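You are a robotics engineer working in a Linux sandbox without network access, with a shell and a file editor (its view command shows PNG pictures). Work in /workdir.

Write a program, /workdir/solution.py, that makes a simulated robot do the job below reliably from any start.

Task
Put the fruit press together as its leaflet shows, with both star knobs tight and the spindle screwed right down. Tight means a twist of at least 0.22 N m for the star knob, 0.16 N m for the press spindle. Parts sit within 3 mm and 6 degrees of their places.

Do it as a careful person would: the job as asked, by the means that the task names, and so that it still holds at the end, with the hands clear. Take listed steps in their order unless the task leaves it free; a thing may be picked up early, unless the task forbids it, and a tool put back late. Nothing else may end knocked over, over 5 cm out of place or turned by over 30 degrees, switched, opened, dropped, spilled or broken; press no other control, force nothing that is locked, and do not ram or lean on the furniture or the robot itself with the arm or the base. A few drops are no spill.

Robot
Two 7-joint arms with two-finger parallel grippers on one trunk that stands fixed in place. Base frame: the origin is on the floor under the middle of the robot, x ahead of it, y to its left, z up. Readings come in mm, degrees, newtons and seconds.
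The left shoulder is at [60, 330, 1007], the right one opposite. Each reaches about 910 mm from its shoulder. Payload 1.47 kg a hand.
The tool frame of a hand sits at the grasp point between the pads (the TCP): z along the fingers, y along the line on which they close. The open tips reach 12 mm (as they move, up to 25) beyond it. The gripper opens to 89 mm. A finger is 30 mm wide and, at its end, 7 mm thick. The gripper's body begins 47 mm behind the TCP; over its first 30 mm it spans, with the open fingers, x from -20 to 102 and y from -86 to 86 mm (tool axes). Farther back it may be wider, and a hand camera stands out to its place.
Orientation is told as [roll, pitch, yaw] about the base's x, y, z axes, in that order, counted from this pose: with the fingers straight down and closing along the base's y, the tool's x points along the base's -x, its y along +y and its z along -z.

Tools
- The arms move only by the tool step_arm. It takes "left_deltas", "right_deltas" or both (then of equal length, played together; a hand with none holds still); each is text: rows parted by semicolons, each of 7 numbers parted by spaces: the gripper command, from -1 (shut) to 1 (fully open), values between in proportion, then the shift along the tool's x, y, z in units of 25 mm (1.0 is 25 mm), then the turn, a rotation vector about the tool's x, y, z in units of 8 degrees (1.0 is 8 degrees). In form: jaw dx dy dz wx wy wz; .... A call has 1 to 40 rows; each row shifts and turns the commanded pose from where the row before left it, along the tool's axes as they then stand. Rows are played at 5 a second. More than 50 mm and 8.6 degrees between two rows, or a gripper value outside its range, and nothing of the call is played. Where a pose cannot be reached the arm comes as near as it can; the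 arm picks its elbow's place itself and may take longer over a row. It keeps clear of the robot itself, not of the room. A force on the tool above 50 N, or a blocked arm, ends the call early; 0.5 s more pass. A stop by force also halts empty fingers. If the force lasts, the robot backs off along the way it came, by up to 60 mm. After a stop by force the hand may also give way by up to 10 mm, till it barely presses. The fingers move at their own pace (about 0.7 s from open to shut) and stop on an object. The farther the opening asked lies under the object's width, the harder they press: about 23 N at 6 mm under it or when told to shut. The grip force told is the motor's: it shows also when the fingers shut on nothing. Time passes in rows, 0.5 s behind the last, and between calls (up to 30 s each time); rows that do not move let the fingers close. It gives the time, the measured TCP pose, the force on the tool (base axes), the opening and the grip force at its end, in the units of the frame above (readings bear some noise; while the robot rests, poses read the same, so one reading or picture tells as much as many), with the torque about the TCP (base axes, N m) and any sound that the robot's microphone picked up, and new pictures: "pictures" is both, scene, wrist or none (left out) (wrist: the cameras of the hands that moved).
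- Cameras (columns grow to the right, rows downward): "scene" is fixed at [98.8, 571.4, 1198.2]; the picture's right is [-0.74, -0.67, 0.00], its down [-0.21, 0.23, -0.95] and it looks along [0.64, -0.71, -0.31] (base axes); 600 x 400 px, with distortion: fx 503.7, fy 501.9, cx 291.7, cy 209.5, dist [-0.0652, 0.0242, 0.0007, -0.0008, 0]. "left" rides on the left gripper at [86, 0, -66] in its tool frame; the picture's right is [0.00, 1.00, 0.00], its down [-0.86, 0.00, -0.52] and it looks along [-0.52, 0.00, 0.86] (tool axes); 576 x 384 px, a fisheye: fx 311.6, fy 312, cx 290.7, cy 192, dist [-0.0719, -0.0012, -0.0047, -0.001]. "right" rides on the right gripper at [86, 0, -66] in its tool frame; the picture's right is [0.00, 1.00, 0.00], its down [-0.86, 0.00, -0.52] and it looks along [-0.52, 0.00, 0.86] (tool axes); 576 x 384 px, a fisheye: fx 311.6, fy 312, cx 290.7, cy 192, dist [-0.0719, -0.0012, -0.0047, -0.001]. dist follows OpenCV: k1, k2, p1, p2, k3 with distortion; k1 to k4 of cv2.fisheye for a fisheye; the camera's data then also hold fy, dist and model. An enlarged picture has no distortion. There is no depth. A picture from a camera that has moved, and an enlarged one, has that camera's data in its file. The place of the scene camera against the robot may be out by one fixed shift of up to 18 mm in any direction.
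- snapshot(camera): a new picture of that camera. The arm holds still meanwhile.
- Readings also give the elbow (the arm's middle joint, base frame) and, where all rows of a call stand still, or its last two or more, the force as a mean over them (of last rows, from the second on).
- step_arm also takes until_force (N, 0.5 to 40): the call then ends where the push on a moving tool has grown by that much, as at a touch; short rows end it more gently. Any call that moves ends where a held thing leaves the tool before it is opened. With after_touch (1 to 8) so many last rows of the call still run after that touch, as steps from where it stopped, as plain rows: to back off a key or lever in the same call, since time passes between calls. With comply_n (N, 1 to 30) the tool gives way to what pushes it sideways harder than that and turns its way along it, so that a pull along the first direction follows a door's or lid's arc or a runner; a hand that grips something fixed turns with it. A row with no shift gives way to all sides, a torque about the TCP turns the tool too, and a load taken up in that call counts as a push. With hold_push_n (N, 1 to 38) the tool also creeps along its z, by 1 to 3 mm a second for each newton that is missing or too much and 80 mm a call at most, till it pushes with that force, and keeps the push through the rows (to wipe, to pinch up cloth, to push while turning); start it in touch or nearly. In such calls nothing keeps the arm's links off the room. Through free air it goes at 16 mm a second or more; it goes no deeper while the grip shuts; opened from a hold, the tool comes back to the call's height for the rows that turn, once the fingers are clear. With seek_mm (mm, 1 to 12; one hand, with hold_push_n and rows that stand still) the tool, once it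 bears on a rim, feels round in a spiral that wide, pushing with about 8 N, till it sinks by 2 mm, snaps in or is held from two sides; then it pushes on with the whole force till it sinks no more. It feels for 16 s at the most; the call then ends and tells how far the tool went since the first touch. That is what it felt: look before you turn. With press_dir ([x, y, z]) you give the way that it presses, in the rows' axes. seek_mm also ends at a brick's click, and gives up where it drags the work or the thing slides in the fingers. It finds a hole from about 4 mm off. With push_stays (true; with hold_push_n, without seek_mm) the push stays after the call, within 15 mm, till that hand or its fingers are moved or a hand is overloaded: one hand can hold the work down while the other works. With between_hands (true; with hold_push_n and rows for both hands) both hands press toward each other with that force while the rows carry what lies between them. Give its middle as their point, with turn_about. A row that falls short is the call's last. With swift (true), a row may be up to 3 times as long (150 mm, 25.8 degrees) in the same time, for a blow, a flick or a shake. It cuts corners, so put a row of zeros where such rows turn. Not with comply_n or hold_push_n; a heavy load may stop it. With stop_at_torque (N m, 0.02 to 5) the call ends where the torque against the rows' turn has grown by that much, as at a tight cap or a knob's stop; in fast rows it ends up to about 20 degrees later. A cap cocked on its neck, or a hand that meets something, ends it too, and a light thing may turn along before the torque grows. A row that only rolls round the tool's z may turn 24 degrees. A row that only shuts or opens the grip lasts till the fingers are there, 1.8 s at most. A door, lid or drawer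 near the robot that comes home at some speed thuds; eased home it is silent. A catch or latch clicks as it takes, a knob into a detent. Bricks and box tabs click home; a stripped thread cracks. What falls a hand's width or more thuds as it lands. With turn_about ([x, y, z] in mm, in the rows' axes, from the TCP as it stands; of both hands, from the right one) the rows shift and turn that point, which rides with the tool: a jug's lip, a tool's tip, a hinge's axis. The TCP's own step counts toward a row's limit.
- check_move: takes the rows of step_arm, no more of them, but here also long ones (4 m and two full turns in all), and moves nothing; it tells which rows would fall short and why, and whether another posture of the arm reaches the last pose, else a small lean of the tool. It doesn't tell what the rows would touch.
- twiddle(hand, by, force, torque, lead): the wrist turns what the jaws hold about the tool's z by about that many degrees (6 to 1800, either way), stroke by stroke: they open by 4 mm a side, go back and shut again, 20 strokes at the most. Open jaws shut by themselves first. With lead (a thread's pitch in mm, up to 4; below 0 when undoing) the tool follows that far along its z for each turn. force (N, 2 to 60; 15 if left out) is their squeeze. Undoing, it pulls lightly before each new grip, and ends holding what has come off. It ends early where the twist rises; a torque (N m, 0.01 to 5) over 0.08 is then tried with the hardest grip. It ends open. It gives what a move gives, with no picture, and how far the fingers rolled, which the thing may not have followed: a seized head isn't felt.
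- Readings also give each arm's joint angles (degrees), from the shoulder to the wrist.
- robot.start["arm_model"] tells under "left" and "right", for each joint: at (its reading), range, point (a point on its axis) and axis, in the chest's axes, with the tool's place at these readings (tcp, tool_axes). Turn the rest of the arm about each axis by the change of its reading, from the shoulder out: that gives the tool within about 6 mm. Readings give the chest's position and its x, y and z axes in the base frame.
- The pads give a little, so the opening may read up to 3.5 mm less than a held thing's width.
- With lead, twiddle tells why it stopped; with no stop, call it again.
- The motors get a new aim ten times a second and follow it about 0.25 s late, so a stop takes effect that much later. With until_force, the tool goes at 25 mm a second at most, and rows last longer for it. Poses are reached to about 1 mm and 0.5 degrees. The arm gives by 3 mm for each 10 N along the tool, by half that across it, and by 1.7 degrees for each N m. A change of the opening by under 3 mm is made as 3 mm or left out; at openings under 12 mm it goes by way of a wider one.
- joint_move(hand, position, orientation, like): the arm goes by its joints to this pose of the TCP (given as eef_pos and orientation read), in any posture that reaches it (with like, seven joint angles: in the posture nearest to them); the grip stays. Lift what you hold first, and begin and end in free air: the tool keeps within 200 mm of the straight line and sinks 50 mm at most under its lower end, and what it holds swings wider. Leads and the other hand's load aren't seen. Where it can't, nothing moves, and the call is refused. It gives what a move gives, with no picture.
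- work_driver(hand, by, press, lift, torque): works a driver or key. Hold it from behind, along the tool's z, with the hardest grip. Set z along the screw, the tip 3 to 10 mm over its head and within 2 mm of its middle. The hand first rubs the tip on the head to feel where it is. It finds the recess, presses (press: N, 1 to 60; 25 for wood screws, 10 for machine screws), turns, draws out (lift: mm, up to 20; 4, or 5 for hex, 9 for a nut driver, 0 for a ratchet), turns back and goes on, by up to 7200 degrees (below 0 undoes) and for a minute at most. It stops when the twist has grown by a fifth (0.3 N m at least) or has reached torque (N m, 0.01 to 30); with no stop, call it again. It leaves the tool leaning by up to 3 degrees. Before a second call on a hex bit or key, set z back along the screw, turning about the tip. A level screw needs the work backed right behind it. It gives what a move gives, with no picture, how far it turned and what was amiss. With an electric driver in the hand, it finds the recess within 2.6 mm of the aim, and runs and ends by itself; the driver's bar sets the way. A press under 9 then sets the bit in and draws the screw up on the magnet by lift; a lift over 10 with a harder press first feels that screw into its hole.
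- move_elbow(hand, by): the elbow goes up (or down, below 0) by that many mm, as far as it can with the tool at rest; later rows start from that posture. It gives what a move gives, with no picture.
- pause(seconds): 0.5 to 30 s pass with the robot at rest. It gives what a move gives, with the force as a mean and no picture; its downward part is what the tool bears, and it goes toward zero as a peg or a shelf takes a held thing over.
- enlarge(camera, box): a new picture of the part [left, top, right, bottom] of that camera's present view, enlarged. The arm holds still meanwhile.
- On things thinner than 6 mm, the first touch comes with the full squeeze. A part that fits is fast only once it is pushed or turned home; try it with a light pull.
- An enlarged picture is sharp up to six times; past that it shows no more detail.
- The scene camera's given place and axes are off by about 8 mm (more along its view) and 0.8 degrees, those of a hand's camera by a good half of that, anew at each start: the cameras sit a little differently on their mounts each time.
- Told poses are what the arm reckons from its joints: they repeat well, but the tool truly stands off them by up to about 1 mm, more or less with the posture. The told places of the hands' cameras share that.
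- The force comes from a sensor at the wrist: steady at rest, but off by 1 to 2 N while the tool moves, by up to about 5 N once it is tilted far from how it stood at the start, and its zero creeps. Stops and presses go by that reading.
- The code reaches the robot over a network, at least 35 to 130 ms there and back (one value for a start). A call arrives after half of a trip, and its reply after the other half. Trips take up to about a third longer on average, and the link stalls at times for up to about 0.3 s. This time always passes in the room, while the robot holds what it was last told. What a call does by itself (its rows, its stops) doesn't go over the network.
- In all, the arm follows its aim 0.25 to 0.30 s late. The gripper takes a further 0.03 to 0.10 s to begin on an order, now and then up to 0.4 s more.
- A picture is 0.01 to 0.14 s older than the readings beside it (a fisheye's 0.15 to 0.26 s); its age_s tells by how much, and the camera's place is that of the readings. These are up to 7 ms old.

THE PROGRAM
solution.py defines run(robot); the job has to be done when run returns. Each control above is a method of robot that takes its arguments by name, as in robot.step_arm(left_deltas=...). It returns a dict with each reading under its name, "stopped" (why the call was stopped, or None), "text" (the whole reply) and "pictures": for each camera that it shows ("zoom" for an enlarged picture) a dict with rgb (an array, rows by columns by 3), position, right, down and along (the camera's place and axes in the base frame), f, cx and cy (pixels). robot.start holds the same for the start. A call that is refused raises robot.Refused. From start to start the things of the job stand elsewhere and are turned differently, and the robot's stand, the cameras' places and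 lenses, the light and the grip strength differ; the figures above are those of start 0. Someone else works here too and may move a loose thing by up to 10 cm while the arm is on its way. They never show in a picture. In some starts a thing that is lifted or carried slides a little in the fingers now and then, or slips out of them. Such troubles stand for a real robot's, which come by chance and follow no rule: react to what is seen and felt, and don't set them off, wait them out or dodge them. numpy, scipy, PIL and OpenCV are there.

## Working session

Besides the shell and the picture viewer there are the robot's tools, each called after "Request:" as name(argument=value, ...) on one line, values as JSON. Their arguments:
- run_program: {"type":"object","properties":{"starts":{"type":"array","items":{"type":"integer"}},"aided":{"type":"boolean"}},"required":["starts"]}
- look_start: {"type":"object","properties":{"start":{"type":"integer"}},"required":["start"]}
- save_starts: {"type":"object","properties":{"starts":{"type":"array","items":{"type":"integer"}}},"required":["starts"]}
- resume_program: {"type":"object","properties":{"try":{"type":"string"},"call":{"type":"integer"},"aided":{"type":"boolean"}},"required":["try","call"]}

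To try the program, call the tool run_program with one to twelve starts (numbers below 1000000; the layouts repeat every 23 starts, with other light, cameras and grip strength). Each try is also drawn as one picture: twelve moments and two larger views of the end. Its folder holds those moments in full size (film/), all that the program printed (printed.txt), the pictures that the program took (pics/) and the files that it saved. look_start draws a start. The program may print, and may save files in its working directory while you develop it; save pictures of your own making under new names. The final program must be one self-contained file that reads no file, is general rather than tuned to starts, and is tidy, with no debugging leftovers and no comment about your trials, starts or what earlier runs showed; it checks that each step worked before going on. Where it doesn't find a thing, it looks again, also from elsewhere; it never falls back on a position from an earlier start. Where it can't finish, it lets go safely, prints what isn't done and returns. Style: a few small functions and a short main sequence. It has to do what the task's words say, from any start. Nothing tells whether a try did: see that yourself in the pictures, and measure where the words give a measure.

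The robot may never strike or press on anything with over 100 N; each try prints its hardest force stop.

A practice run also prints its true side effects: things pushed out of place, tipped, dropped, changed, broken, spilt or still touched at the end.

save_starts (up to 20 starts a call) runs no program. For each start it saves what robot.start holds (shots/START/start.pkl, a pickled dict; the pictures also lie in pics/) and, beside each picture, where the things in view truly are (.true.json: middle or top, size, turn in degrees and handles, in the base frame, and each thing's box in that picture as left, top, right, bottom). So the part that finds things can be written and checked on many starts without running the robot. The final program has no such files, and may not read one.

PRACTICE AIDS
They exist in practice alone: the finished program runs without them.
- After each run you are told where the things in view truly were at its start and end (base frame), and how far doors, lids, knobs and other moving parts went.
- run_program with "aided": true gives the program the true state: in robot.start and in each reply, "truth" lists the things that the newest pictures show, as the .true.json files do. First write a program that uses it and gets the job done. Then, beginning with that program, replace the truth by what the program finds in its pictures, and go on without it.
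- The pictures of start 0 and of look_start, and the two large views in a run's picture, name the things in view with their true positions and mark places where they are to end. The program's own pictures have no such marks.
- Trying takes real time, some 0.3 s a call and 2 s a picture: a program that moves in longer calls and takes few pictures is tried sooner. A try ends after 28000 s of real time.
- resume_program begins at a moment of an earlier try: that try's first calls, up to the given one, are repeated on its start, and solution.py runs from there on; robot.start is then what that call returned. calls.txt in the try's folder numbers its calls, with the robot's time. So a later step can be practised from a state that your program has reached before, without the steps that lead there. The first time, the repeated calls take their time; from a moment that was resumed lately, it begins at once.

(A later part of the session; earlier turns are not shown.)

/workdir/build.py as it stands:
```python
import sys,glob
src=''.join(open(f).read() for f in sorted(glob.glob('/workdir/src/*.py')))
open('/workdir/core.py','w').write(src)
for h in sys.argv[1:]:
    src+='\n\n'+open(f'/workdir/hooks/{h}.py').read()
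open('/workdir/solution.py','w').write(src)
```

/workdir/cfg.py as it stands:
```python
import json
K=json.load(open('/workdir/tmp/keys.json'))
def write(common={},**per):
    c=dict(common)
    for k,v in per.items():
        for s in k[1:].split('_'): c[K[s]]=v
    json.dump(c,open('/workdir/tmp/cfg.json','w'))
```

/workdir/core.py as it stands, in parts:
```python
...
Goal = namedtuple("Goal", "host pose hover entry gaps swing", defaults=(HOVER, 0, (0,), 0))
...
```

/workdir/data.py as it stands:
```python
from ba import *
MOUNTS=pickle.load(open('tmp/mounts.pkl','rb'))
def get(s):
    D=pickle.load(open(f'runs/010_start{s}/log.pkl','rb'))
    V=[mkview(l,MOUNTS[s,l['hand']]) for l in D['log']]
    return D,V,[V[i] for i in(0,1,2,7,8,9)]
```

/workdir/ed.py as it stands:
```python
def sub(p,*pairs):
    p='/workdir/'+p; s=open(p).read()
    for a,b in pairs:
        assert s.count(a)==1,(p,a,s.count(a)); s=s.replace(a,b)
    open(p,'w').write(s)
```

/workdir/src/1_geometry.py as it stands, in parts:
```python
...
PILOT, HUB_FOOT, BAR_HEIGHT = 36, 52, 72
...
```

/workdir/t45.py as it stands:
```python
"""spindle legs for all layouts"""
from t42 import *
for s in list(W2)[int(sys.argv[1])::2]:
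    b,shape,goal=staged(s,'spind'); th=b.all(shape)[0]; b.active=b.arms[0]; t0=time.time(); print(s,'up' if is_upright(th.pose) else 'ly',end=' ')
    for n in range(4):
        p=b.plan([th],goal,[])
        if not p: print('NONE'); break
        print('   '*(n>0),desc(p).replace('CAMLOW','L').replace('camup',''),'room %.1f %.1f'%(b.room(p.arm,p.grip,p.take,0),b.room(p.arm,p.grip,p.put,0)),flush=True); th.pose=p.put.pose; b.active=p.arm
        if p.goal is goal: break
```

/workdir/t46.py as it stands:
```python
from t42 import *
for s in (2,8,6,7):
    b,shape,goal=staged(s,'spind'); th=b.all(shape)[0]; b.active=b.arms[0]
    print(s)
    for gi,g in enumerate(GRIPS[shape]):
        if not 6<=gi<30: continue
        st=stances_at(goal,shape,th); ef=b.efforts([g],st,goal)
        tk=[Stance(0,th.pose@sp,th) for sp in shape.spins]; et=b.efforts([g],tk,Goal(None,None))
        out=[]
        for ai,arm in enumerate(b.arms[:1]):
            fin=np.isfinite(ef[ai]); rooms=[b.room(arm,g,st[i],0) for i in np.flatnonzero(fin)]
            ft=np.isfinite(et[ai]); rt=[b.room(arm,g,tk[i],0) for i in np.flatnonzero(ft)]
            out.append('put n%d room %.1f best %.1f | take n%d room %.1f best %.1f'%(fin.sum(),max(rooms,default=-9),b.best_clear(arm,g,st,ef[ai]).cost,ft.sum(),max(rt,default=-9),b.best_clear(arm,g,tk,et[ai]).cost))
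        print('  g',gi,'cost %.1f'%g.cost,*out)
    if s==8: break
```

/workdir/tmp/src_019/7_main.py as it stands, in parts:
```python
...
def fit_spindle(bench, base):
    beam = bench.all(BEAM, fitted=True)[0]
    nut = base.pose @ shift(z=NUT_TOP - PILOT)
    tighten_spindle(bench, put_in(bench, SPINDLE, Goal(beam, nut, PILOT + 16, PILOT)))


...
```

```bash
cd /workdir; export OMP_NUM_THREADS=1 OPENBLAS_NUM_THREADS=1; python t46.py 0 spind
```

```text
2
  g 6 cost 8.1 put n9 room 1.5 best 3.0 | take n1 room 2.5 best 4.2
  g 7 cost 8.1 put n9 room 1.5 best 4.0 | take n1 room 2.5 best 4.6
  g 8 cost 11.1 put n9 room 2.8 best 1.8 | take n1 room 5.5 best 3.4
  g 9 cost 11.1 put n9 room 2.8 best 2.8 | take n1 room 5.5 best 3.8
  g 10 cost 6.5 put n7 room 0.2 best inf | take n1 room 3.9 best 3.2
  g 11 cost 6.5 put n7 room 0.2 best inf | take n1 room 3.9 best 3.4
  g 12 cost 9.5 put n7 room 0.6 best inf | take n1 room 6.9 best 2.8
  g 13 cost 9.5 put n7 room 0.6 best inf | take n1 room 6.9 best 3.0
  g 14 cost 5.0 put n6 room 0.0 best inf | take n1 room 4.1 best 3.0
  g 15 cost 5.0 put n6 room 0.0 best inf | take n1 room 4.1 best 3.1
  g 16 cost 8.0 put n7 room 0.0 best inf | take n1 room 7.1 best 2.6
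  g 17 cost 8.0 put n7 room 0.0 best inf | take n1 room 7.1 best 2.7
  g 18 cost 6.2 put n6 room 0.4 best inf | take n1 room 4.3 best 3.0
  g 19 cost 6.2 put n6 room 0.4 best inf | take n1 room 4.3 best 2.9
  g 20 cost 9.2 put n6 room 0.4 best inf | take n1 room 7.3 best 2.6
  g 21 cost 9.2 put n6 room 0.4 best inf | take n1 room 7.3 best 2.6
  g 22 cost 8.1 put n0 room -9.0 best inf | take n1 room 4.0 best 3.4
  g 23 cost 8.1 put n0 room -9.0 best inf | take n1 room 4.0 best 3.2
  g 24 cost 11.1 put n0 room -9.0 best inf | take n1 room 7.0 best 3.0
  g 25 cost 11.1 put n0 room -9.0 best inf | take n1 room 7.0 best 2.8
  g 26 cost 10.0 put n0 room -9.0 best inf | take n1 room 3.8 best 4.2
  g 27 cost 10.0 put n0 room -9.0 best inf | take n1 room 3.8 best 3.8
  g 28 cost 13.0 put n0 room -9.0 best inf | take n1 room 6.8 best 3.8
  g 29 cost 13.0 put n0 room -9.0 best inf | take n1 room 6.8 best 3.4
8
  g 6 cost 8.1 put n8 room 1.5 best 3.0 | take n1 room 2.5 best 3.3
  g 7 cost 8.1 put n8 room 1.5 best 4.1 | take n1 room 2.5 best 2.6
  g 8 cost 11.1 put n8 room 2.8 best 1.9 | take n1 room 5.5 best 2.5
  g 9 cost 11.1 put n8 room 2.8 best 2.9 | take n1 room 5.5 best 1.8
  g 10 cost 6.5 put n6 room 0.2 best inf | take n1 room 3.7 best 2.8
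  g 11 cost 6.5 put n6 room 0.2 best inf | take n1 room 3.7 best 1.9
  g 12 cost 9.5 put n6 room 0.6 best inf | take n1 room 6.7 best 2.4
  g 13 cost 9.5 put n6 room 0.6 best inf | take n1 room 6.7 best 1.4
  g 14 cost 5.0 put n6 room 0.0 best inf | take n1 room 3.9 best 2.9
  g 15 cost 5.0 put n6 room 0.0 best inf | take n1 room 3.9 best 1.6
  g 16 cost 8.0 put n6 room 0.0 best inf | take n1 room 6.9 best 2.4
  g 17 cost 8.0 put n6 room 0.0 best inf | take n1 room 6.9 best 1.1
  g 18 cost 6.2 put n4 room 0.4 best inf | take n1 room 4.1 best 2.9
  g 19 cost 6.2 put n4 room 0.4 best inf | take n1 room 4.1 best 1.4
  g 20 cost 9.2 put n4 room 0.4 best inf | take n1 room 7.1 best 2.5
  g 21 cost 9.2 put n4 room 0.4 best inf | take n1 room 7.1 best 0.9
  g 22 cost 8.1 put n0 room -9.0 best inf | take n1 room 3.8 best 3.1
  g 23 cost 8.1 put n0 room -9.0 best inf | take n1 room 3.8 best 1.4
  g 24 cost 11.1 put n0 room -9.0 best inf | take n1 room 6.8 best 2.6
  g 25 cost 11.1 put n0 room -9.0 best inf | take n1 room 6.8 best 0.9
  g 26 cost 10.0 put n0 room -9.0 best inf | take n1 room 3.6 best 3.3
  g 27 cost 10.0 put n0 room -9.0 best inf | take n1 room -4.0 best inf
  g 28 cost 13.0 put n0 room -9.0 best inf | take n1 room 6.6 best 2.7
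  g 29 cost 13.0 put n0 room -9.0 best inf | take n1 room -4.0 best inf
```

```bash
cd /workdir; export OMP_NUM_THREADS=1 OPENBLAS_NUM_THREADS=1; cat > tmp/e5.py <<'E'
from ed import sub
sub('src/7_main.py',('Goal(beam, nut, PILOT + 16, PILOT))','Goal(beam, nut, PILOT + 16, PILOT, (0, 4)))'))
E
PYTHONPATH=. python tmp/e5.py; grep -n "def goals" -A22 t31.py t2*.py | head -50; python build.py spy full drop
```

```text
(no output)
```

```bash
cd /workdir; grep -n "def goals" *.py; head -20 t31.py
```

```text
t13.py:23:def goals(b):
"""planner on all real cases"""
from t13 import *
import rv
def case_bench(c):
    b=rv.bench_of(c); th=Thing(rv.SHAPES[c['shape']],c['pose']); th.astray=True
    b.things=[t for t in b.things if not(t.shape is STAVE and not t.fitted and abs(t.pose[2,2])<.9)]+[th]
    G=[g for g in goals(b) if g[1] is th.shape and not any(norm(t.pose[:2,3]-g[2].pose[:2,3])<5 for t in b.all(th.shape,True))]
    return b,th,G[0][2]
def cases(args):
    C=pickle.load(open('tmp/cases.pkl','rb'))
    if args and '/' in args[0]: k,n=map(int,args[0].split('/')); return C[k::n]
    return [c for c in C if not args or any(c['id'].startswith(a) for a in args)]
def where(b,th): return '%s (%.0f %.0f %.0f) up%s h%.0f n%d'%(th.shape.name[-5:],*(th.middle-(0,b.all(BASE)[0].pose[1,3],740)),np.abs(th.pose[2,:3]).round(1),bearing(th.pose[:,2]),len(b.all(STAVE,True)))
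if __name__=='__main__':
  for c in cases(sys.argv[1:]):
    b,th,g=case_bench(c); t=time.time(); p=b.plan([th],g,[]); s='ok %s c%.1f %s'%(p.arm.side[0],p.take.cost,'direct' if p.goal is g else '') if p else 'NONE'
    if not p:
        b.things=[t for t in b.things if t is th or t.shape not in GRIPS]; s+=' bare: %s'%bool(b.plan([th],g,[]))
    print(c['id'],where(b,th),s,'%.0fs'%(time.time()-t),flush=True)
```

```bash
cd /workdir; sed -n 20,40p t13.py
```

```text
        if p.goal is goal: break
    th.pose=goal.pose; th.fitted=True
    return n+1 if p else 0
def goals(b):
    H=b.all(BASE)[0]; B=H.pose
    return [(str(a),STAVE,Goal(H,B@turn('z',a)@shift(60,0,27)@turn('z',90),112,19,(0,5,9,14))) for a in [0,-60,60,-30,-90,-120,30,-150,90,120,150,180]]+[
     ('hoop',HOOP,Goal(H,B@shift(z=113),40,14,(0,5,9))),('plate',PLATE,Goal(H,B@shift(z=46),105,85)),
     *[('sleeve',SLEEVE,Goal(H,B@shift(0,y,100),106,92)) for y in(-118,118)],('beam',BEAM,Goal(H,B@shift(z=160)@turn('z',90),46,32)),
     *[('knob',KNOB,Goal(H,B@shift(0,y,191),18,0,(0,),60)) for y in(118,-118)],('spind',SPINDLE,Goal(H,B@shift(z=152),52,36,(0,),int(os.environ.get('SW',60))))]
import os
if __name__=='__main__':
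  for s in map(int,sys.argv[1:]):
    b=mk(s); print('start',s,b.all(BASE)[0].pose[:3,3])
    for name,shape,goal in goals(b): do(b,name,shape,goal,name in('30','spind'))
```

```bash
cd /workdir; export OMP_NUM_THREADS=1 OPENBLAS_NUM_THREADS=1; sed -i "s/52,36,(0,),int/52,36,(0,4),int/" t13.py; (timeout 500 python t45.py 0 spind > tmp/a0.txt 2>&1 &) ; timeout 500 python t45.py 1 spind > tmp/a1.txt 2>&1; sleep 5; cat tmp/a0.txt tmp/a1.txt | cut -c1-200
```

```text
2 ly  r g14 w28 take (729 -507 771) lean10 h-104 rel-89 L c11.8 | put (708 -96 950) lean80 h-15 rel-35  c3.1  room 4.1 3.2
8 ly  r g15 w28 take (569 -398 770) lean10 h48 rel56  c9.4 | put (712 -38 950) lean80 h-45 rel-69 L c3.3  room 3.9 3.2
1 up  r g2 w28 take (652 -360 826) lean30 h-90 rel-87  c7.4 | put (714 -104 974) lean30 h15 rel-4  c0.3  room 15.0 15.0
10 ly  r g14 w28 take (645 -347 771) lean10 h149 rel150 L c8.8 | put (709 4 951) lean80 h-15 rel-42  c3.2  room 3.6 3.2
3 ly  r g34 w8 take (612 -350 770) lean0 h-83 rel-81  c7.1 | put (504 -18 770) lean0 h35 rel-0  c1.1 STATION up0 room 4.4 4.6
    r g15 w28 take (526 12 771) lean10 h-10 rel-46  c7.0 | put (713 -139 951) lean80 h-45 rel-61 L c3.4  room 3.6 3.2
5 ly  r g15 w28 take (641 -594 769) lean10 h-9 rel16  c10.0 | put (713 -188 950) lean80 h-44 rel-57 L c3.4  room 2.7 3.2
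11 up  r g2 w28 take (652 -358 827) lean30 h-90 rel-87  c7.4 | put (714 -103 975) lean30 h15 rel-4  c0.3  room 14.5 15.0
14 ly  r g14 w28 take (603 -405 770) lean10 h109 rel117 L c10.3 | put (709 5 951) lean80 h-15 rel-42  c3.2  room 3.6 3.2
16 ly  r g35 w8 take (714 -335 769) lean0 h119 rel120 L c7.5 | put (584 -156 769) lean0 h-165 rel177 L c1.1 STATION up0 room 4.6 4.6
    r g14 w28 take (552 -177 770) lean10 h150 rel133 L c7.1 | put (709 4 950) lean80 h-15 rel-42  c3.2  room 3.6 3.2
7 ly  r g15 w28 take (601 -559 770) lean10 h28 rel51  c10.6 | put (713 -138 951) lean80 h-45 rel-61 L c3.4  room 2.9 3.2
0 up  r g2 w28 take (652 -459 827) lean30 h-90 rel-77  c7.2 | put (714 -200 975) lean30 h0 rel-11  c0.3  room 15.0 15.0
9 ly  r g14 w28 take (595 -430 771) lean10 h-169 rel-159 L c9.8 | put (709 -47 951) lean80 h-15 rel-39  c3.1  room 3.5 3.2
13 up  r g2 w28 take (652 -332 828) lean30 h90 rel91  c7.5 | put (715 -57 976) lean30 h30 rel7  c0.3  room 15.0 15.0
4 up  r g2 w28 take (652 -332 826) lean30 h90 rel90  c7.5 | put (715 -57 974) lean30 h30 rel7  c0.3  room 15.0 15.0
6 ly  r g14 w28 take (606 -516 772) lean10 h89 rel108 L c10.6 | put (710 -92 952) lean80 h-30 rel-50  c3.2  room 3.5 3.2
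12 ly  r g15 w28 take (561 -480 770) lean10 h52 rel68  c10.3 | put (713 -88 951) lean80 h-45 rel-65 L c3.4  room 3.5 3.2
15 ly  r g33 w9 take (670 -326 774) lean10 h164 rel164 L c7.8 | put (550 77 774) lean10 h-110 rel-150 L c0.7 STATION up0 room 6.4 6.4
    r g15 w28 take (535 37 771) lean10 h70 rel32  c6.0 | put (711 8 951) lean80 h-30 rel-57 L c3.4  room 3.6 3.2
```

```bash
cd /workdir; export OMP_NUM_THREADS=1 OPENBLAS_NUM_THREADS=1; python -c "
from cfg import write
write({})"; cat tmp/cfg.json | head -c 300; echo; python build.py spy full drop; time python smoke.py 3 0.03 2>&1 | tail -5; tail -5 tmp/smoke/log.txt | cut -c1-200; cat hooks/full.py
```

```text
{}
Trying again, as the stave slipped out of the fingers
smoke end: calls 477 robot time 975
[585]     r t970 3  [683.1 -155.6 959.3] [0.0 25.0 -165.0] F [0.0 0.0 0.0] T [0.00 0.00 1.19] w 0 j [0 0 0 110 0 60 0] 
[586]     r t971 5  [683.1 -155.6 1014.3] [0.0 25.0 -165.0] F [0.0 0.0 0.0] T [0.00 0.00 1.19] w 0 j [0 0 0 110 0 60 0] 
[587]     r t974 11  [620.0 -540.0 1080.0] [0.0 25.0 -180.0] F [0.0 0.0 0.0] T [0.00 0.00 1.19] w 0 j [0 0 0 110 0 60 0] 
[588]     r t975 1  [620.0 -540.0 1080.0] [0.0 25.0 180.0] F [0.0 0.0 0.0] T [0.00 0.00 1.19] w 0 j [0 0 0 110 0 60 0] 
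[588] END real 72 rss 141 cpu 73
def tooldesc(arm,t): return '(%.0f %.0f %.0f) lean%.0f h%.0f %s'%(*t[:3,3],angle_between(t[:3,2],-UP),bearing(t[:3,2]),'' if t[2,0]>=0 else 'CAMLOW')
def desc(p):
    g=p.grip
    return '%s %s g%d w%d take %s c%.1f | put %s c%.1f gap%d %s'%(p.take.thing.shape.name,p.arm.side[0],([x is g for x in GRIPS[p.take.thing.shape]]+[True]).index(True),g.width,tooldesc(p.arm,p.take.pose@g.pose),p.take.cost%40,tooldesc(p.arm,p.put.pose@g.pose),p.put.cost,p.put.gap,'' if p.goal.host else 'STATION up%.0f'%abs(p.goal.pose[2,2]))
_take=take
def take(bench,leg):
    save(bench); log('TAKE',desc(leg)); return _take(bench,leg)
_print=print
def print(*a,**k): (k or log('SAY',*a)); _print(*a,**k)
_put_in=put_in
def put_in(bench,shape,goal):
    for t in bench.all(shape,True):
        if norm(t.pose[:2,3]-goal.pose[:2,3])<5: return t
    log('PUT_IN',shape.name,r1(goal.pose[:3,3]),'real %.0f'%(time.time()-T0))
    t=_put_in(bench,shape,goal); save(bench); log('DONE',shape.name); return t
_fit2=fit
def fit(views,thing,spans,others=(),frame=None):
    m=_fit2(views,thing,spans,others,frame); tr=getattr(views[0].arm.robot,'truth',None)
    if tr and len(views)==1:
        c=moved(m.pose,thing.shape.middle); n=[t for t in tr if thing.shape.name.split()[-1] in t['name']]
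        if n:
            t=min(n,key=lambda t:norm(c-t['centre'])); log('      truth-fit',r1(t['centre']-c),'tilt',t['tilt'],'vs %.1f'%angle_between(m.pose[:3,2],UP),'yaw %.1f'%wrapped(t['yaw']-bearing(m.pose[:,0]),180))
    return m
_tw=Arm.twist
def twist(s,axis):
    v=_tw(s,axis); log('      twist %.3f'%v); return v
Arm.twist=twist
T0=time.time()
def restore(robot,path):
    W=pickle.load(open(path,'rb')); s0=pickle.load(open('/workdir/shots/0/start.pkl','rb')); W0=pickle.load(open(os.path.join(os.path.dirname(path),'world.pkl'),'rb'))
    robot.start=dict(robot.start,arm_model=s0['arm_model'],pictures={k:W0['arms'][k]['lens'] for k in('left','right')})
    bench=Bench(robot); bench.table=W['table']; CALL[0]=W['call']
    for n,p,f in W['things']: t=Thing(SHAPES[n],p); t.fitted=f; bench.things.append(t)
    for a in bench.arms:
        a.mount=W['arms'][a.side]['mount']; a.opening=W['arms'][a.side]['opening']
        if a.side==W['active']: bench.active=a
    return bench
_run=run; _gb=get_bearings; _Bench=Bench; CFG={}
def run(robot):
    global Bench,get_bearings
    robot=Spy(robot); cfg=json.load(open('/workdir/tmp/cfg.json')) if os.path.exists('/workdir/tmp/cfg.json') else {}
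    bench=restore(robot,cfg['state']) if robot.start['time']>0 else _Bench(robot)
    Bench=lambda r:bench
    def gb(b):
        if not b.things: _gb(b)
        log(inventory(b)); log('table',b.table,[r1(step_between(np.eye(4),a.mount),2) for a in b.arms]); save(b,'world.pkl')
    get_bearings=gb
    key=['%d,%d'%tuple(t['centre'][:2]) for t in robot.start.get('truth',[]) if 'hoop' in t['name']]
    CFG.update(cfg); CFG.update(cfg.get(key[0] if key else '',{})); CFG['bench']=bench
    STEPS[:]=[s for s in STEPS if s[0] not in CFG.get('skip',[])]
    try: _run(robot)
    except Exception as e: log(traceback.format_exc()); _print('FAIL',repr(e))
    import resource; save(bench); log('END real %.0f'%(time.time()-T0),'rss',resource.getrusage(0).ru_maxrss>>10,'cpu %.0f'%time.process_time())
# record searches
SEARCHES=[]; TRUTHS=[]
def recs(views): return [(v.call,v.arm.side,v.tool,v.width,v.arm.mount) for v in views]
def stray_truth(bench,shape,truths):
    c={tuple(t['centre']):t for t in truths if shape.name.split()[-1] in t['name'] and all(norm(o.middle-t['centre'])>7 for o in bench.things if o.shape is shape)}
    return list(c.values())
_picture=Arm.picture
def picture(s,point,radius):
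    v=_picture(s,point,radius); TRUTHS.extend(getattr(s.robot,'truth',None) or []); return v
Arm.picture=picture
_guesses=guesses
def guesses(bench,views,shape,area,apart):
    g=_guesses(bench,views,shape,area,apart); tr=stray_truth(bench,shape,TRUTHS)
    SEARCHES.append(dict(shape=shape.name,views=recs(views),area=area,things=dumpthings(bench.things),table=bench.table,truth=tr)); pickle.dump(SEARCHES,open('searches.pkl','wb'))
    log('GUESS',len(SEARCHES)-1,shape.name,*['%.2f%s'%(s,r1(moved(p@r,shape.middle),0)) for s,p,r in g[:3]]); return g
_examine=examine
def examine(bench,shape,point):
    s,t=_examine(bench,shape,point); log('EXAMINED %.2f'%s,t and r1(t.middle)+' up '+r1(t.pose[2,:3],2)); return s,t
_search=search
def search(bench,shape,near):
    TRUTHS.clear(); known=[t for t in bench.things]; log('SEARCH',shape.name); r=_search(bench,shape,near); keep=bench.things; bench.things=known
    log('FOUND' if r else 'NOT FOUND','truth',*[(t['centre'],t['tilt'],t['yaw']) for t in stray_truth(bench,shape,TRUTHS)]); bench.things=keep; save(bench); return r
_plan=Bench.plan
def plan(s,things,goal,failures):
    t=time.time()
    if CFG.get('dragfirst') and things[0].astray and CFG.pop('fresh',0): log('REFUSING PLAN'); return None
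    leg=_plan(s,things,goal,failures)
    for th in things:
        if th.astray and (not leg or leg.take.thing is not th): log('NO PLAN for',th.shape.name,r1(th.middle,0)); save(s)
    log('  planned in %.1fs'%(time.time()-t)); return leg
Bench.plan=plan
_shove=shove_free
def shove_free(bench,thing,shove):
    log('DRAG','press' if shove.presses else 'push',thing.shape.name,'from',r1(thing.middle),'by',r1(shove.stroke),shove.arm.side,tooldesc(shove.arm,shove.tool)); _shove(bench,thing,shove)
_clearing=Bench.clearing
def clearing(s,thing,failures):
    t=time.time(); leg=_clearing(s,thing,failures); log('CLEARING',leg and leg.take.thing.shape.name+r1(leg.take.thing.middle,0),'%.0fs'%(time.time()-t)); return leg
Bench.clearing=clearing
real	1m12.992s
user	1m12.737s
sys	0m0.212s
```

Request:
run_program(starts=[31,33,34,37,39,42], aided=true)

```text
start 31: the program ran to its end; ended at 1615 s after 781 calls; force stops 0; side effects: none; picture: runs/021_start31/film.png
truly, at the start (base frame, mm): basket stave middle [634.0, 350.0, 796.0], turned -90.0 degrees; basket stave middle [634.0, 312.0, 796.0], turned -90.0 degrees; basket stave middle [634.0, 274.0, 796.0], turned -90.0 degrees; basket stave middle [634.0, 236.0, 796.0], turned -90.0 degrees; basket stave middle [634.0, 198.0, 796.0], turned -90.0 degrees; basket stave middle [634.0, 160.0, 796.0], turned -90.0 degrees; basket stave middle [706.0, 350.0, 796.0], turned -90.0 degrees; basket stave middle [706.0, 312.0, 796.0], turned -90.0 degrees; basket stave middle [706.0, 274.0, 796.0], turned -90.0 degrees; basket stave middle [706.0, 236.0, 796.0], turned -90.0 degrees; basket stave middle [706.0, 198.0, 796.0], turned -90.0 degrees; basket stave middle [706.0, 160.0, 796.0], turned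 -90.0 degrees; basket hoop middle [782.0, -359.0, 749.0], turned 4.0 degrees; pressing plate middle [837.0, 311.0, 782.0], turned -149.0 degrees; press crossbeam middle [565.0, -26.0, 754.0], turned -93.0 degrees; spacer sleeve middle [506.0, -88.0, 770.0], turned 67.0 degrees
truly, at the end (base frame, mm): basket stave middle [664.0, -50.0, 817.0], turned 90.0 degrees; basket stave middle [693.0, 1.0, 818.0], turned -149.0 degrees; basket stave middle [695.0, -103.0, 817.0], turned 150.0 degrees; basket stave middle [726.0, -111.0, 817.0], turned 180.0 degrees; basket stave middle [775.0, -80.0, 817.0], turned -120.0 degrees; basket stave middle [782.0, -50.0, 817.0], turned -90.0 degrees; basket stave middle [673.0, -21.0, 817.0], turned -120.0 degrees; basket stave middle [725.0, 8.0, 817.0], turned 180.0 degrees; basket stave middle [671.0, -82.0, 817.0], turned 120.0 degrees; basket stave middle [774.0, -22.0, 817.0], turned 120.0 degrees; basket stave middle [754.0, 0.0, 817.0], turned -30.0 degrees; basket stave middle [755.0, -102.0, 817.0], turned -150.0 degrees; basket hoop middle [720.0, -52.0, 863.0], turned 11.0 degrees; pressing plate middle [726.0, -52.0, 828.0], turned -122.0 degrees; press crossbeam middle [725.0, -51.0, 914.0], turned -90.0 degrees; spacer sleeve middle [725.0, -168.0, 870.0], turned 91.0 degrees
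Trying again, as the spindle is not where it was
STEP FAILED spindle a spindle could not be found

start 33: the program ran to its end; ended at 1564 s after 811 calls; force stops 0; side effects: none; picture: runs/021_start33/film.png
truly, at the start (base frame, mm): basket stave middle [634.0, 400.0, 796.0], turned -90.0 degrees; basket stave middle [634.0, 362.0, 796.0], turned -90.0 degrees; basket stave middle [634.0, 324.0, 796.0], turned -90.0 degrees; basket stave middle [634.0, 286.0, 796.0], turned -90.0 degrees; basket stave middle [634.0, 248.0, 796.0], turned -90.0 degrees; basket stave middle [634.0, 210.0, 796.0], turned -90.0 degrees; basket stave middle [706.0, 400.0, 796.0], turned -90.0 degrees; basket stave middle [706.0, 362.0, 796.0], turned -90.0 degrees; basket stave middle [706.0, 324.0, 796.0], turned -90.0 degrees; basket stave middle [706.0, 286.0, 796.0], turned -90.0 degrees; basket stave middle [706.0, 248.0, 796.0], turned -90.0 degrees; basket stave middle [706.0, 210.0, 796.0], turned -90.0 degrees; basket hoop middle [909.0, -349.0, 749.0], turned 62.0 degrees; pressing plate middle [882.0, 362.0, 782.0], turned -61.0 degrees; press crossbeam middle [556.0, -21.0, 754.0], turned 89.0 degrees; spacer sleeve middle [557.0, 311.0, 770.0], turned -84.0 degrees
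truly, at the end (base frame, mm): basket stave middle [669.0, 0.0, 817.0], turned 90.0 degrees; basket stave middle [697.0, 50.0, 817.0], turned -150.0 degrees; basket stave middle [676.0, -29.0, 817.0], turned 120.0 degrees; basket stave middle [696.0, -51.0, 817.0], turned 150.0 degrees; basket stave middle [780.0, -32.0, 817.0], turned -120.0 degrees; basket stave middle [788.0, -1.0, 817.0], turned -90.0 degrees; basket stave middle [676.0, 28.0, 817.0], turned -120.0 degrees; basket stave middle [725.0, 59.0, 817.0], turned 180.0 degrees; basket stave middle [779.0, 31.0, 817.0], turned 120.0 degrees; basket stave middle [725.0, -60.0, 817.0], turned 177.0 degrees; basket stave middle [755.0, 52.0, 817.0], turned -30.0 degrees; basket stave middle [756.0, -54.0, 817.0], turned -150.0 degrees; basket hoop middle [733.0, -1.0, 862.0], turned 80.0 degrees; pressing plate middle [724.0, 1.0, 828.0], turned -56.0 degrees; press crossbeam middle [725.0, -1.0, 914.0], turned 90.0 degrees; spacer sleeve middle [725.0, -118.0, 870.0], turned -97.0 degrees
Trying again, as the stave slipped out of the fingers
Trying again, as the star knob does not go in
Trying again, as the star knob is not where it was
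Trying again, as the spindle is not where it was
Trying again, as the spindle is not where it was
STEP FAILED spindle a spindle could not be found

start 34: the program ran to its end; ended at 1236 s after 599 calls; force stops 0; side effects: none; picture: runs/021_start34/film.png
truly, at the start (base frame, mm): basket stave middle [634.0, 300.0, 796.0], turned -90.0 degrees; basket stave middle [634.0, 262.0, 796.0], turned -90.0 degrees; basket stave middle [634.0, 224.0, 796.0], turned -90.0 degrees; basket stave middle [634.0, 186.0, 796.0], turned -90.0 degrees; basket stave middle [634.0, 148.0, 796.0], turned -90.0 degrees; basket stave middle [634.0, 110.0, 796.0], turned -90.0 degrees; basket stave middle [706.0, 300.0, 796.0], turned -90.0 degrees; basket stave middle [706.0, 262.0, 796.0], turned -90.0 degrees; basket stave middle [706.0, 224.0, 796.0], turned -90.0 degrees; basket stave middle [706.0, 186.0, 796.0], turned -90.0 degrees; basket stave middle [706.0, 148.0, 796.0], turned -90.0 degrees; basket stave middle [706.0, 110.0, 796.0], turned -90.0 degrees; basket hoop middle [798.0, -391.0, 749.0], turned -105.0 degrees; pressing plate middle [829.0, 247.0, 782.0], turned 62.0 degrees; press crossbeam middle [564.0, -104.0, 754.0], turned -89.0 degrees; spacer sleeve middle [614.0, -46.0, 770.0], turned -92.0 degrees
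truly, at the end (base frame, mm): basket stave middle [665.0, -101.0, 817.0], turned -90.0 degrees; basket stave middle [673.0, -131.0, 817.0], turned 121.0 degrees; basket stave middle [695.0, -153.0, 817.0], turned 150.0 degrees; basket stave middle [726.0, -160.0, 817.0], turned -180.0 degrees; basket stave middle [777.0, -130.0, 817.0], turned -120.0 degrees; basket stave middle [755.0, -153.0, 817.0], turned -150.0 degrees; basket stave middle [724.0, -41.0, 817.0], turned 0.0 degrees; basket stave middle [694.0, -48.0, 817.0], turned 30.0 degrees; basket stave middle [673.0, -70.0, 817.0], turned -120.0 degrees; basket stave middle [777.0, -70.0, 817.0], turned -60.0 degrees; basket stave middle [755.0, -49.0, 817.0], turned -30.0 degrees; basket stave middle [785.0, -101.0, 817.0], turned -90.0 degrees; basket hoop middle [725.0, -100.0, 862.0], turned -6.0 degrees; pressing plate middle [725.0, -100.0, 828.0], turned 9.0 degrees; press crossbeam middle [726.0, -100.0, 914.0], turned -90.0 degrees; spacer sleeve middle [725.0, -218.0, 870.0], turned -23.0 degrees

start 37: the program ran to its end; ended at 1540 s after 736 calls; force stops 0; side effects: none; picture: runs/021_start37/film.png
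truly, at the start (base frame, mm): basket stave middle [634.0, 400.0, 796.0], turned -90.0 degrees; basket stave middle [634.0, 362.0, 796.0], turned -90.0 degrees; basket stave middle [634.0, 324.0, 796.0], turned -90.0 degrees; basket stave middle [634.0, 286.0, 796.0], turned -90.0 degrees; basket stave middle [634.0, 248.0, 796.0], turned -90.0 degrees; basket stave middle [634.0, 210.0, 796.0], turned -90.0 degrees; basket stave middle [706.0, 400.0, 796.0], turned -90.0 degrees; basket stave middle [706.0, 362.0, 796.0], turned -90.0 degrees; basket stave middle [706.0, 324.0, 796.0], turned -90.0 degrees; basket stave middle [706.0, 286.0, 796.0], turned -90.0 degrees; basket stave middle [706.0, 248.0, 796.0], turned -90.0 degrees; basket stave middle [706.0, 210.0, 796.0], turned -90.0 degrees; basket hoop middle [783.0, -310.0, 749.0], turned 3.0 degrees; pressing plate middle [902.0, 218.0, 782.0], turned 111.0 degrees; press crossbeam middle [545.0, 27.0, 754.0], turned -92.0 degrees; spacer sleeve middle [611.0, 64.0, 770.0], turned -69.0 degrees
truly, at the end (base frame, mm): basket stave middle [663.0, 0.0, 817.0], turned 90.0 degrees; basket stave middle [695.0, 52.0, 817.0], turned -150.0 degrees; basket stave middle [673.0, -30.0, 817.0], turned 120.0 degrees; basket stave middle [696.0, -52.0, 817.0], turned 150.0 degrees; basket stave middle [775.0, -30.0, 817.0], turned -120.0 degrees; basket stave middle [783.0, -1.0, 817.0], turned -90.0 degrees; basket stave middle [671.0, 30.0, 817.0], turned -120.0 degrees; basket stave middle [726.0, 60.0, 817.0], turned -180.0 degrees; basket stave middle [776.0, 29.0, 817.0], turned 120.0 degrees; basket stave middle [725.0, -59.0, 817.0], turned -180.0 degrees; basket stave middle [755.0, 51.0, 817.0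], turned -30.0 degrees; basket stave middle [754.0, -51.0, 817.0], turned -150.0 degrees; basket hoop middle [721.0, 2.0, 862.0], turned 17.0 degrees; pressing plate middle [723.0, 0.0, 828.0], turned 139.0 degrees; press crossbeam middle [724.0, 0.0, 914.0], turned -90.0 degrees; spacer sleeve middle [725.0, -118.0, 870.0], turned -18.0 degrees
Trying again, as the spindle is not where it was
STEP FAILED spindle a spindle could not be found

start 39: the program ran to its end; ended at 1377 s after 678 calls; force stops 0; side effects: none; picture: runs/021_start39/film.png
truly, at the start (base frame, mm): basket stave middle [634.0, 400.0, 796.0], turned -90.0 degrees; basket stave middle [634.0, 362.0, 796.0], turned -90.0 degrees; basket stave middle [634.0, 324.0, 796.0], turned -90.0 degrees; basket stave middle [634.0, 286.0, 796.0], turned -90.0 degrees; basket stave middle [634.0, 248.0, 796.0], turned -90.0 degrees; basket stave middle [634.0, 210.0, 796.0], turned -90.0 degrees; basket stave middle [706.0, 400.0, 796.0], turned -90.0 degrees; basket stave middle [706.0, 362.0, 796.0], turned -90.0 degrees; basket stave middle [706.0, 324.0, 796.0], turned -90.0 degrees; basket stave middle [706.0, 286.0, 796.0], turned -90.0 degrees; basket stave middle [706.0, 248.0, 796.0], turned -90.0 degrees; basket stave middle [706.0, 210.0, 796.0], turned -90.0 degrees; basket hoop middle [796.0, -400.0, 749.0], turned -93.0 degrees; pressing plate middle [869.0, 248.0, 782.0], turned 120.0 degrees; press crossbeam middle [555.0, -55.0, 754.0], turned -74.0 degrees; spacer sleeve middle [531.0, 342.0, 770.0], turned -131.0 degrees
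truly, at the end (base frame, mm): basket stave middle [666.0, 0.0, 817.0], turned 90.0 degrees; basket stave middle [695.0, 52.0, 817.0], turned -150.0 degrees; basket stave middle [674.0, -31.0, 817.0], turned 120.0 degrees; basket stave middle [696.0, -52.0, 817.0], turned 150.0 degrees; basket stave middle [777.0, -31.0, 817.0], turned -119.0 degrees; basket stave middle [785.0, -1.0, 817.0], turned -91.0 degrees; basket stave middle [673.0, 30.0, 817.0], turned -120.0 degrees; basket stave middle [726.0, 60.0, 817.0], turned -180.0 degrees; basket stave middle [777.0, 30.0, 817.0], turned 120.0 degrees; basket stave middle [724.0, -60.0, 817.0], turned -180.0 degrees; basket stave middle [755.0, 51.0, 817.0], turned -30.0 degrees; basket stave middle [755.0, -52.0, 817.0], turned -150.0 degrees; basket hoop middle [725.0, 0.0, 862.0], turned 6.0 degrees; pressing plate middle [725.0, 1.0, 828.0], turned 148.0 degrees; press crossbeam middle [725.0, 0.0, 914.0], turned -90.0 degrees; spacer sleeve middle [725.0, 117.0, 870.0], turned 103.0 degrees
Trying again, as the pressing plate is not where it was
Trying again, as the right arm was stopped: stopped in row 8 (right hand): the arm was blocked (hand on something outside); the commanded pose is now the measured one

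start 42: the program ran to its end; ended at 1441 s after 706 calls; force stops 1, the hardest at 50 N; side effects: none; picture: runs/021_start42/film.png
truly, at the start (base frame, mm): basket stave middle [634.0, 300.0, 796.0], turned -90.0 degrees; basket stave middle [634.0, 262.0, 796.0], turned -90.0 degrees; basket stave middle [634.0, 224.0, 796.0], turned -90.0 degrees; basket stave middle [634.0, 186.0, 796.0], turned -90.0 degrees; basket stave middle [634.0, 148.0, 796.0], turned -90.0 degrees; basket stave middle [634.0, 110.0, 796.0], turned -90.0 degrees; basket stave middle [706.0, 300.0, 796.0], turned -90.0 degrees; basket stave middle [706.0, 262.0, 796.0], turned -90.0 degrees; basket stave middle [706.0, 224.0, 796.0], turned -90.0 degrees; basket stave middle [706.0, 186.0, 796.0], turned -90.0 degrees; basket stave middle [706.0, 148.0, 796.0], turned -90.0 degrees; basket stave middle [706.0, 110.0, 796.0], turned -90.0 degrees; basket hoop middle [803.0, -396.0, 749.0], turned 92.0 degrees; pressing plate middle [909.0, 199.0, 782.0], turned -129.0 degrees; press crossbeam middle [518.0, -3.0, 754.0], turned 87.0 degrees; spacer sleeve middle [573.0, 200.0, 770.0], turned -39.0 degrees
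truly, at the end (base frame, mm): basket stave middle [665.0, -100.0, 817.0], turned -90.0 degrees; basket stave middle [673.0, -131.0, 817.0], turned 120.0 degrees; basket stave middle [695.0, -152.0, 817.0], turned 150.0 degrees; basket stave middle [725.0, -160.0, 817.0], turned 180.0 degrees; basket stave middle [777.0, -131.0, 817.0], turned -120.0 degrees; basket stave middle [755.0, -153.0, 817.0], turned -150.0 degrees; basket stave middle [724.0, -41.0, 817.0], turned 0.0 degrees; basket stave middle [694.0, -48.0, 817.0], turned 30.0 degrees; basket stave middle [673.0, -70.0, 817.0], turned -120.0 degrees; basket stave middle [777.0, -70.0, 817.0], turned -60.0 degrees; basket stave middle [754.0, -49.0, 817.0], turned -30.0 degrees; basket stave middle [785.0, -100.0, 817.0], turned -90.0 degrees; basket hoop middle [725.0, -101.0, 862.0], turned 112.0 degrees; pressing plate middle [725.0, -102.0, 828.0], turned -125.0 degrees; press crossbeam middle [725.0, -101.0, 914.0], turned 90.0 degrees; spacer sleeve middle [725.0, 18.0, 870.0], turned -5.0 degrees
Trying again, as the star knob slipped out of the fingers
Trying again, as the star knob is not where it was
```

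```bash
cd /workdir; cat ev.sh lg.sh jl.sh; for s in 31 33 37; do echo == $s; ./ev.sh 021_start$s | tail -22 | cut -c1-220; done
```

```text
#!/bin/bash
echo "== $1"; awk -v a=${2:-0} -v b=${3:-99999} '{n=substr($1,2)+0; if(n>=a && n<=b) print}' runs/$1/log.txt | grep -E "SAY|EXAMINED|FOUND|DRAG|CLEARING|NO PLAN|FAILED|END|left the tool|FORCED" | sed -E 's/Trying again, as //; s/ F \[.*//; s/([0-9])\.[0-9]([] ,)])/\1\2/g; s/ +/ /g; s/ out of the fingers//' | grep -v "to be shoved" | awk '{k=$0; sub(/^[^ ]* /,"",k); if(k!=p) print; p=k}' | cut -c1-170
#!/bin/bash
# lg.sh run from to : log lines between calls, joints cut
awk -v a=${2:-37} -v b=${3:-99999} '{n=substr($1,2)+0; if($1 !~ /^\[/) n=last; last=n; if(n>=a && n<=b) print}' runs/$1/log.txt | sed -E 's/ j \[[^]]*\]//; s/ +/ /g; s/ of \[[^]]*\]//; s/ [0-9.]+s$//' | cut -c1-${4:-230}
jl () 
{ 
    awk -v a=$2 -v b=$3 '{n=substr($1,2)+0; if(n>=a && n<=b && ($2=="l"||$2=="r"||$2=="SAY"||$2=="TAKE"||$2=="REFUSED"||$2=="FORCED"||$2=="DRAG"||$2=="EXAMINED"||$2=="FOUND")) print}' runs/$1/log.txt | sed -E 's/ F \[[^]]*\] T \[[^]]*\]//; s/ +/ /g; s/ of \[[^]]*\]//; s/\.[0-9]//g; s/hand out of reach, approached as far as the arm can//; s/\(1 is at the shoulder\)//' | cut -c1-${4:-220}
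}
jl "$@"
== 31
== 021_start31
[582] SAY the spindle is not where it was
[611] EXAMINED 0.41 [691 -31 865] up [0.00 1.00 0.00]
[619] EXAMINED 0.40 [673 -86 883] up [0.00 1.00 0.00]
[627] EXAMINED 0.46 [667 -83 857] up [0.29 0.85 0.43]
[661] EXAMINED 0.42 [693 -27 880] up [0.00 1.00 0.00]
[669] EXAMINED 0.60 [683 -35 851] up [-0.29 0.71 0.65]
[669] NOT FOUND truth
[703] EXAMINED 0.44 [693 -29 875] up [0.00 1.00 0.00]
[711] EXAMINED 0.56 [680 -35 847] up [-0.33 0.65 0.69]
[725] EXAMINED 0.54 [695 -36 885] up [-0.33 0.74 -0.58]
[753] EXAMINED 0.41 [682 -28 865] up [0.00 1.00 0.00]
[767] EXAMINED 0.42 [673 -87 878] up [0.28 0.92 -0.29]
[775] EXAMINED 0.33 [633 -66 783] up [0.00 1.00 0.00]
[775] NOT FOUND truth
[775] STEP FAILED spindle a spindle could not be found
[781] END real 2971 rss 425 cpu 270
== 33
== 021_start33
[111] l t237 22 [707 -52 982] [0 30 -178]
[111] SAY the stave slipped
[142] EXAMINED 0.91 [707 -30 816] up [0.00 0.00 1.00]
[142] FOUND truth ([708, -30, 817], 0, -172)
[394] SAY the star knob does not go in
[402] SAY the star knob is not where it was
[439] EXAMINED 0.85 [534 -183 751] up [0.00 0.00 1.00]
[439] FOUND truth
[682] SAY the spindle is not where it was
[684] r t1343 18 [700 -549 1080] [-0 31 179]
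[714] EXAMINED 0.91 [676 -584 753] up [-0.20 0.98 -0.02]
[714] FOUND truth
[730] SAY the spindle is not where it was
[769] NOT FOUND truth
[809] STEP FAILED spindle a spindle could not be found
[811] END real 3149 rss 408 cpu 255
== 37
== 021_start37
[565] SAY the spindle is not where it was
[592] EXAMINED 0.60 [662 26 914] up [0.34 0.71 -0.62]
[602] EXAMINED 0.58 [667 -18 872] up [-0.42 0.54 0.73]
[636] EXAMINED 0.60 [675 27 878] up [0.36 0.82 0.45]
[650] EXAMINED 0.48 [675 24 877] up [0.36 0.74 0.57]
[650] NOT FOUND truth
[678] EXAMINED 0.59 [662 26 914] up [0.32 0.71 -0.63]
[688] EXAMINED 0.58 [675 26 880] up [0.32 0.82 0.48]
[720] EXAMINED 0.57 [663 -22 875] up [-0.34 0.71 0.61]
[730] EXAMINED 0.52 [651 -26 902] up [-0.36 0.90 -0.24]
[730] NOT FOUND truth
[730] STEP FAILED spindle a spindle could not be found
[736] END real 3068 rss 452 cpu 236
```

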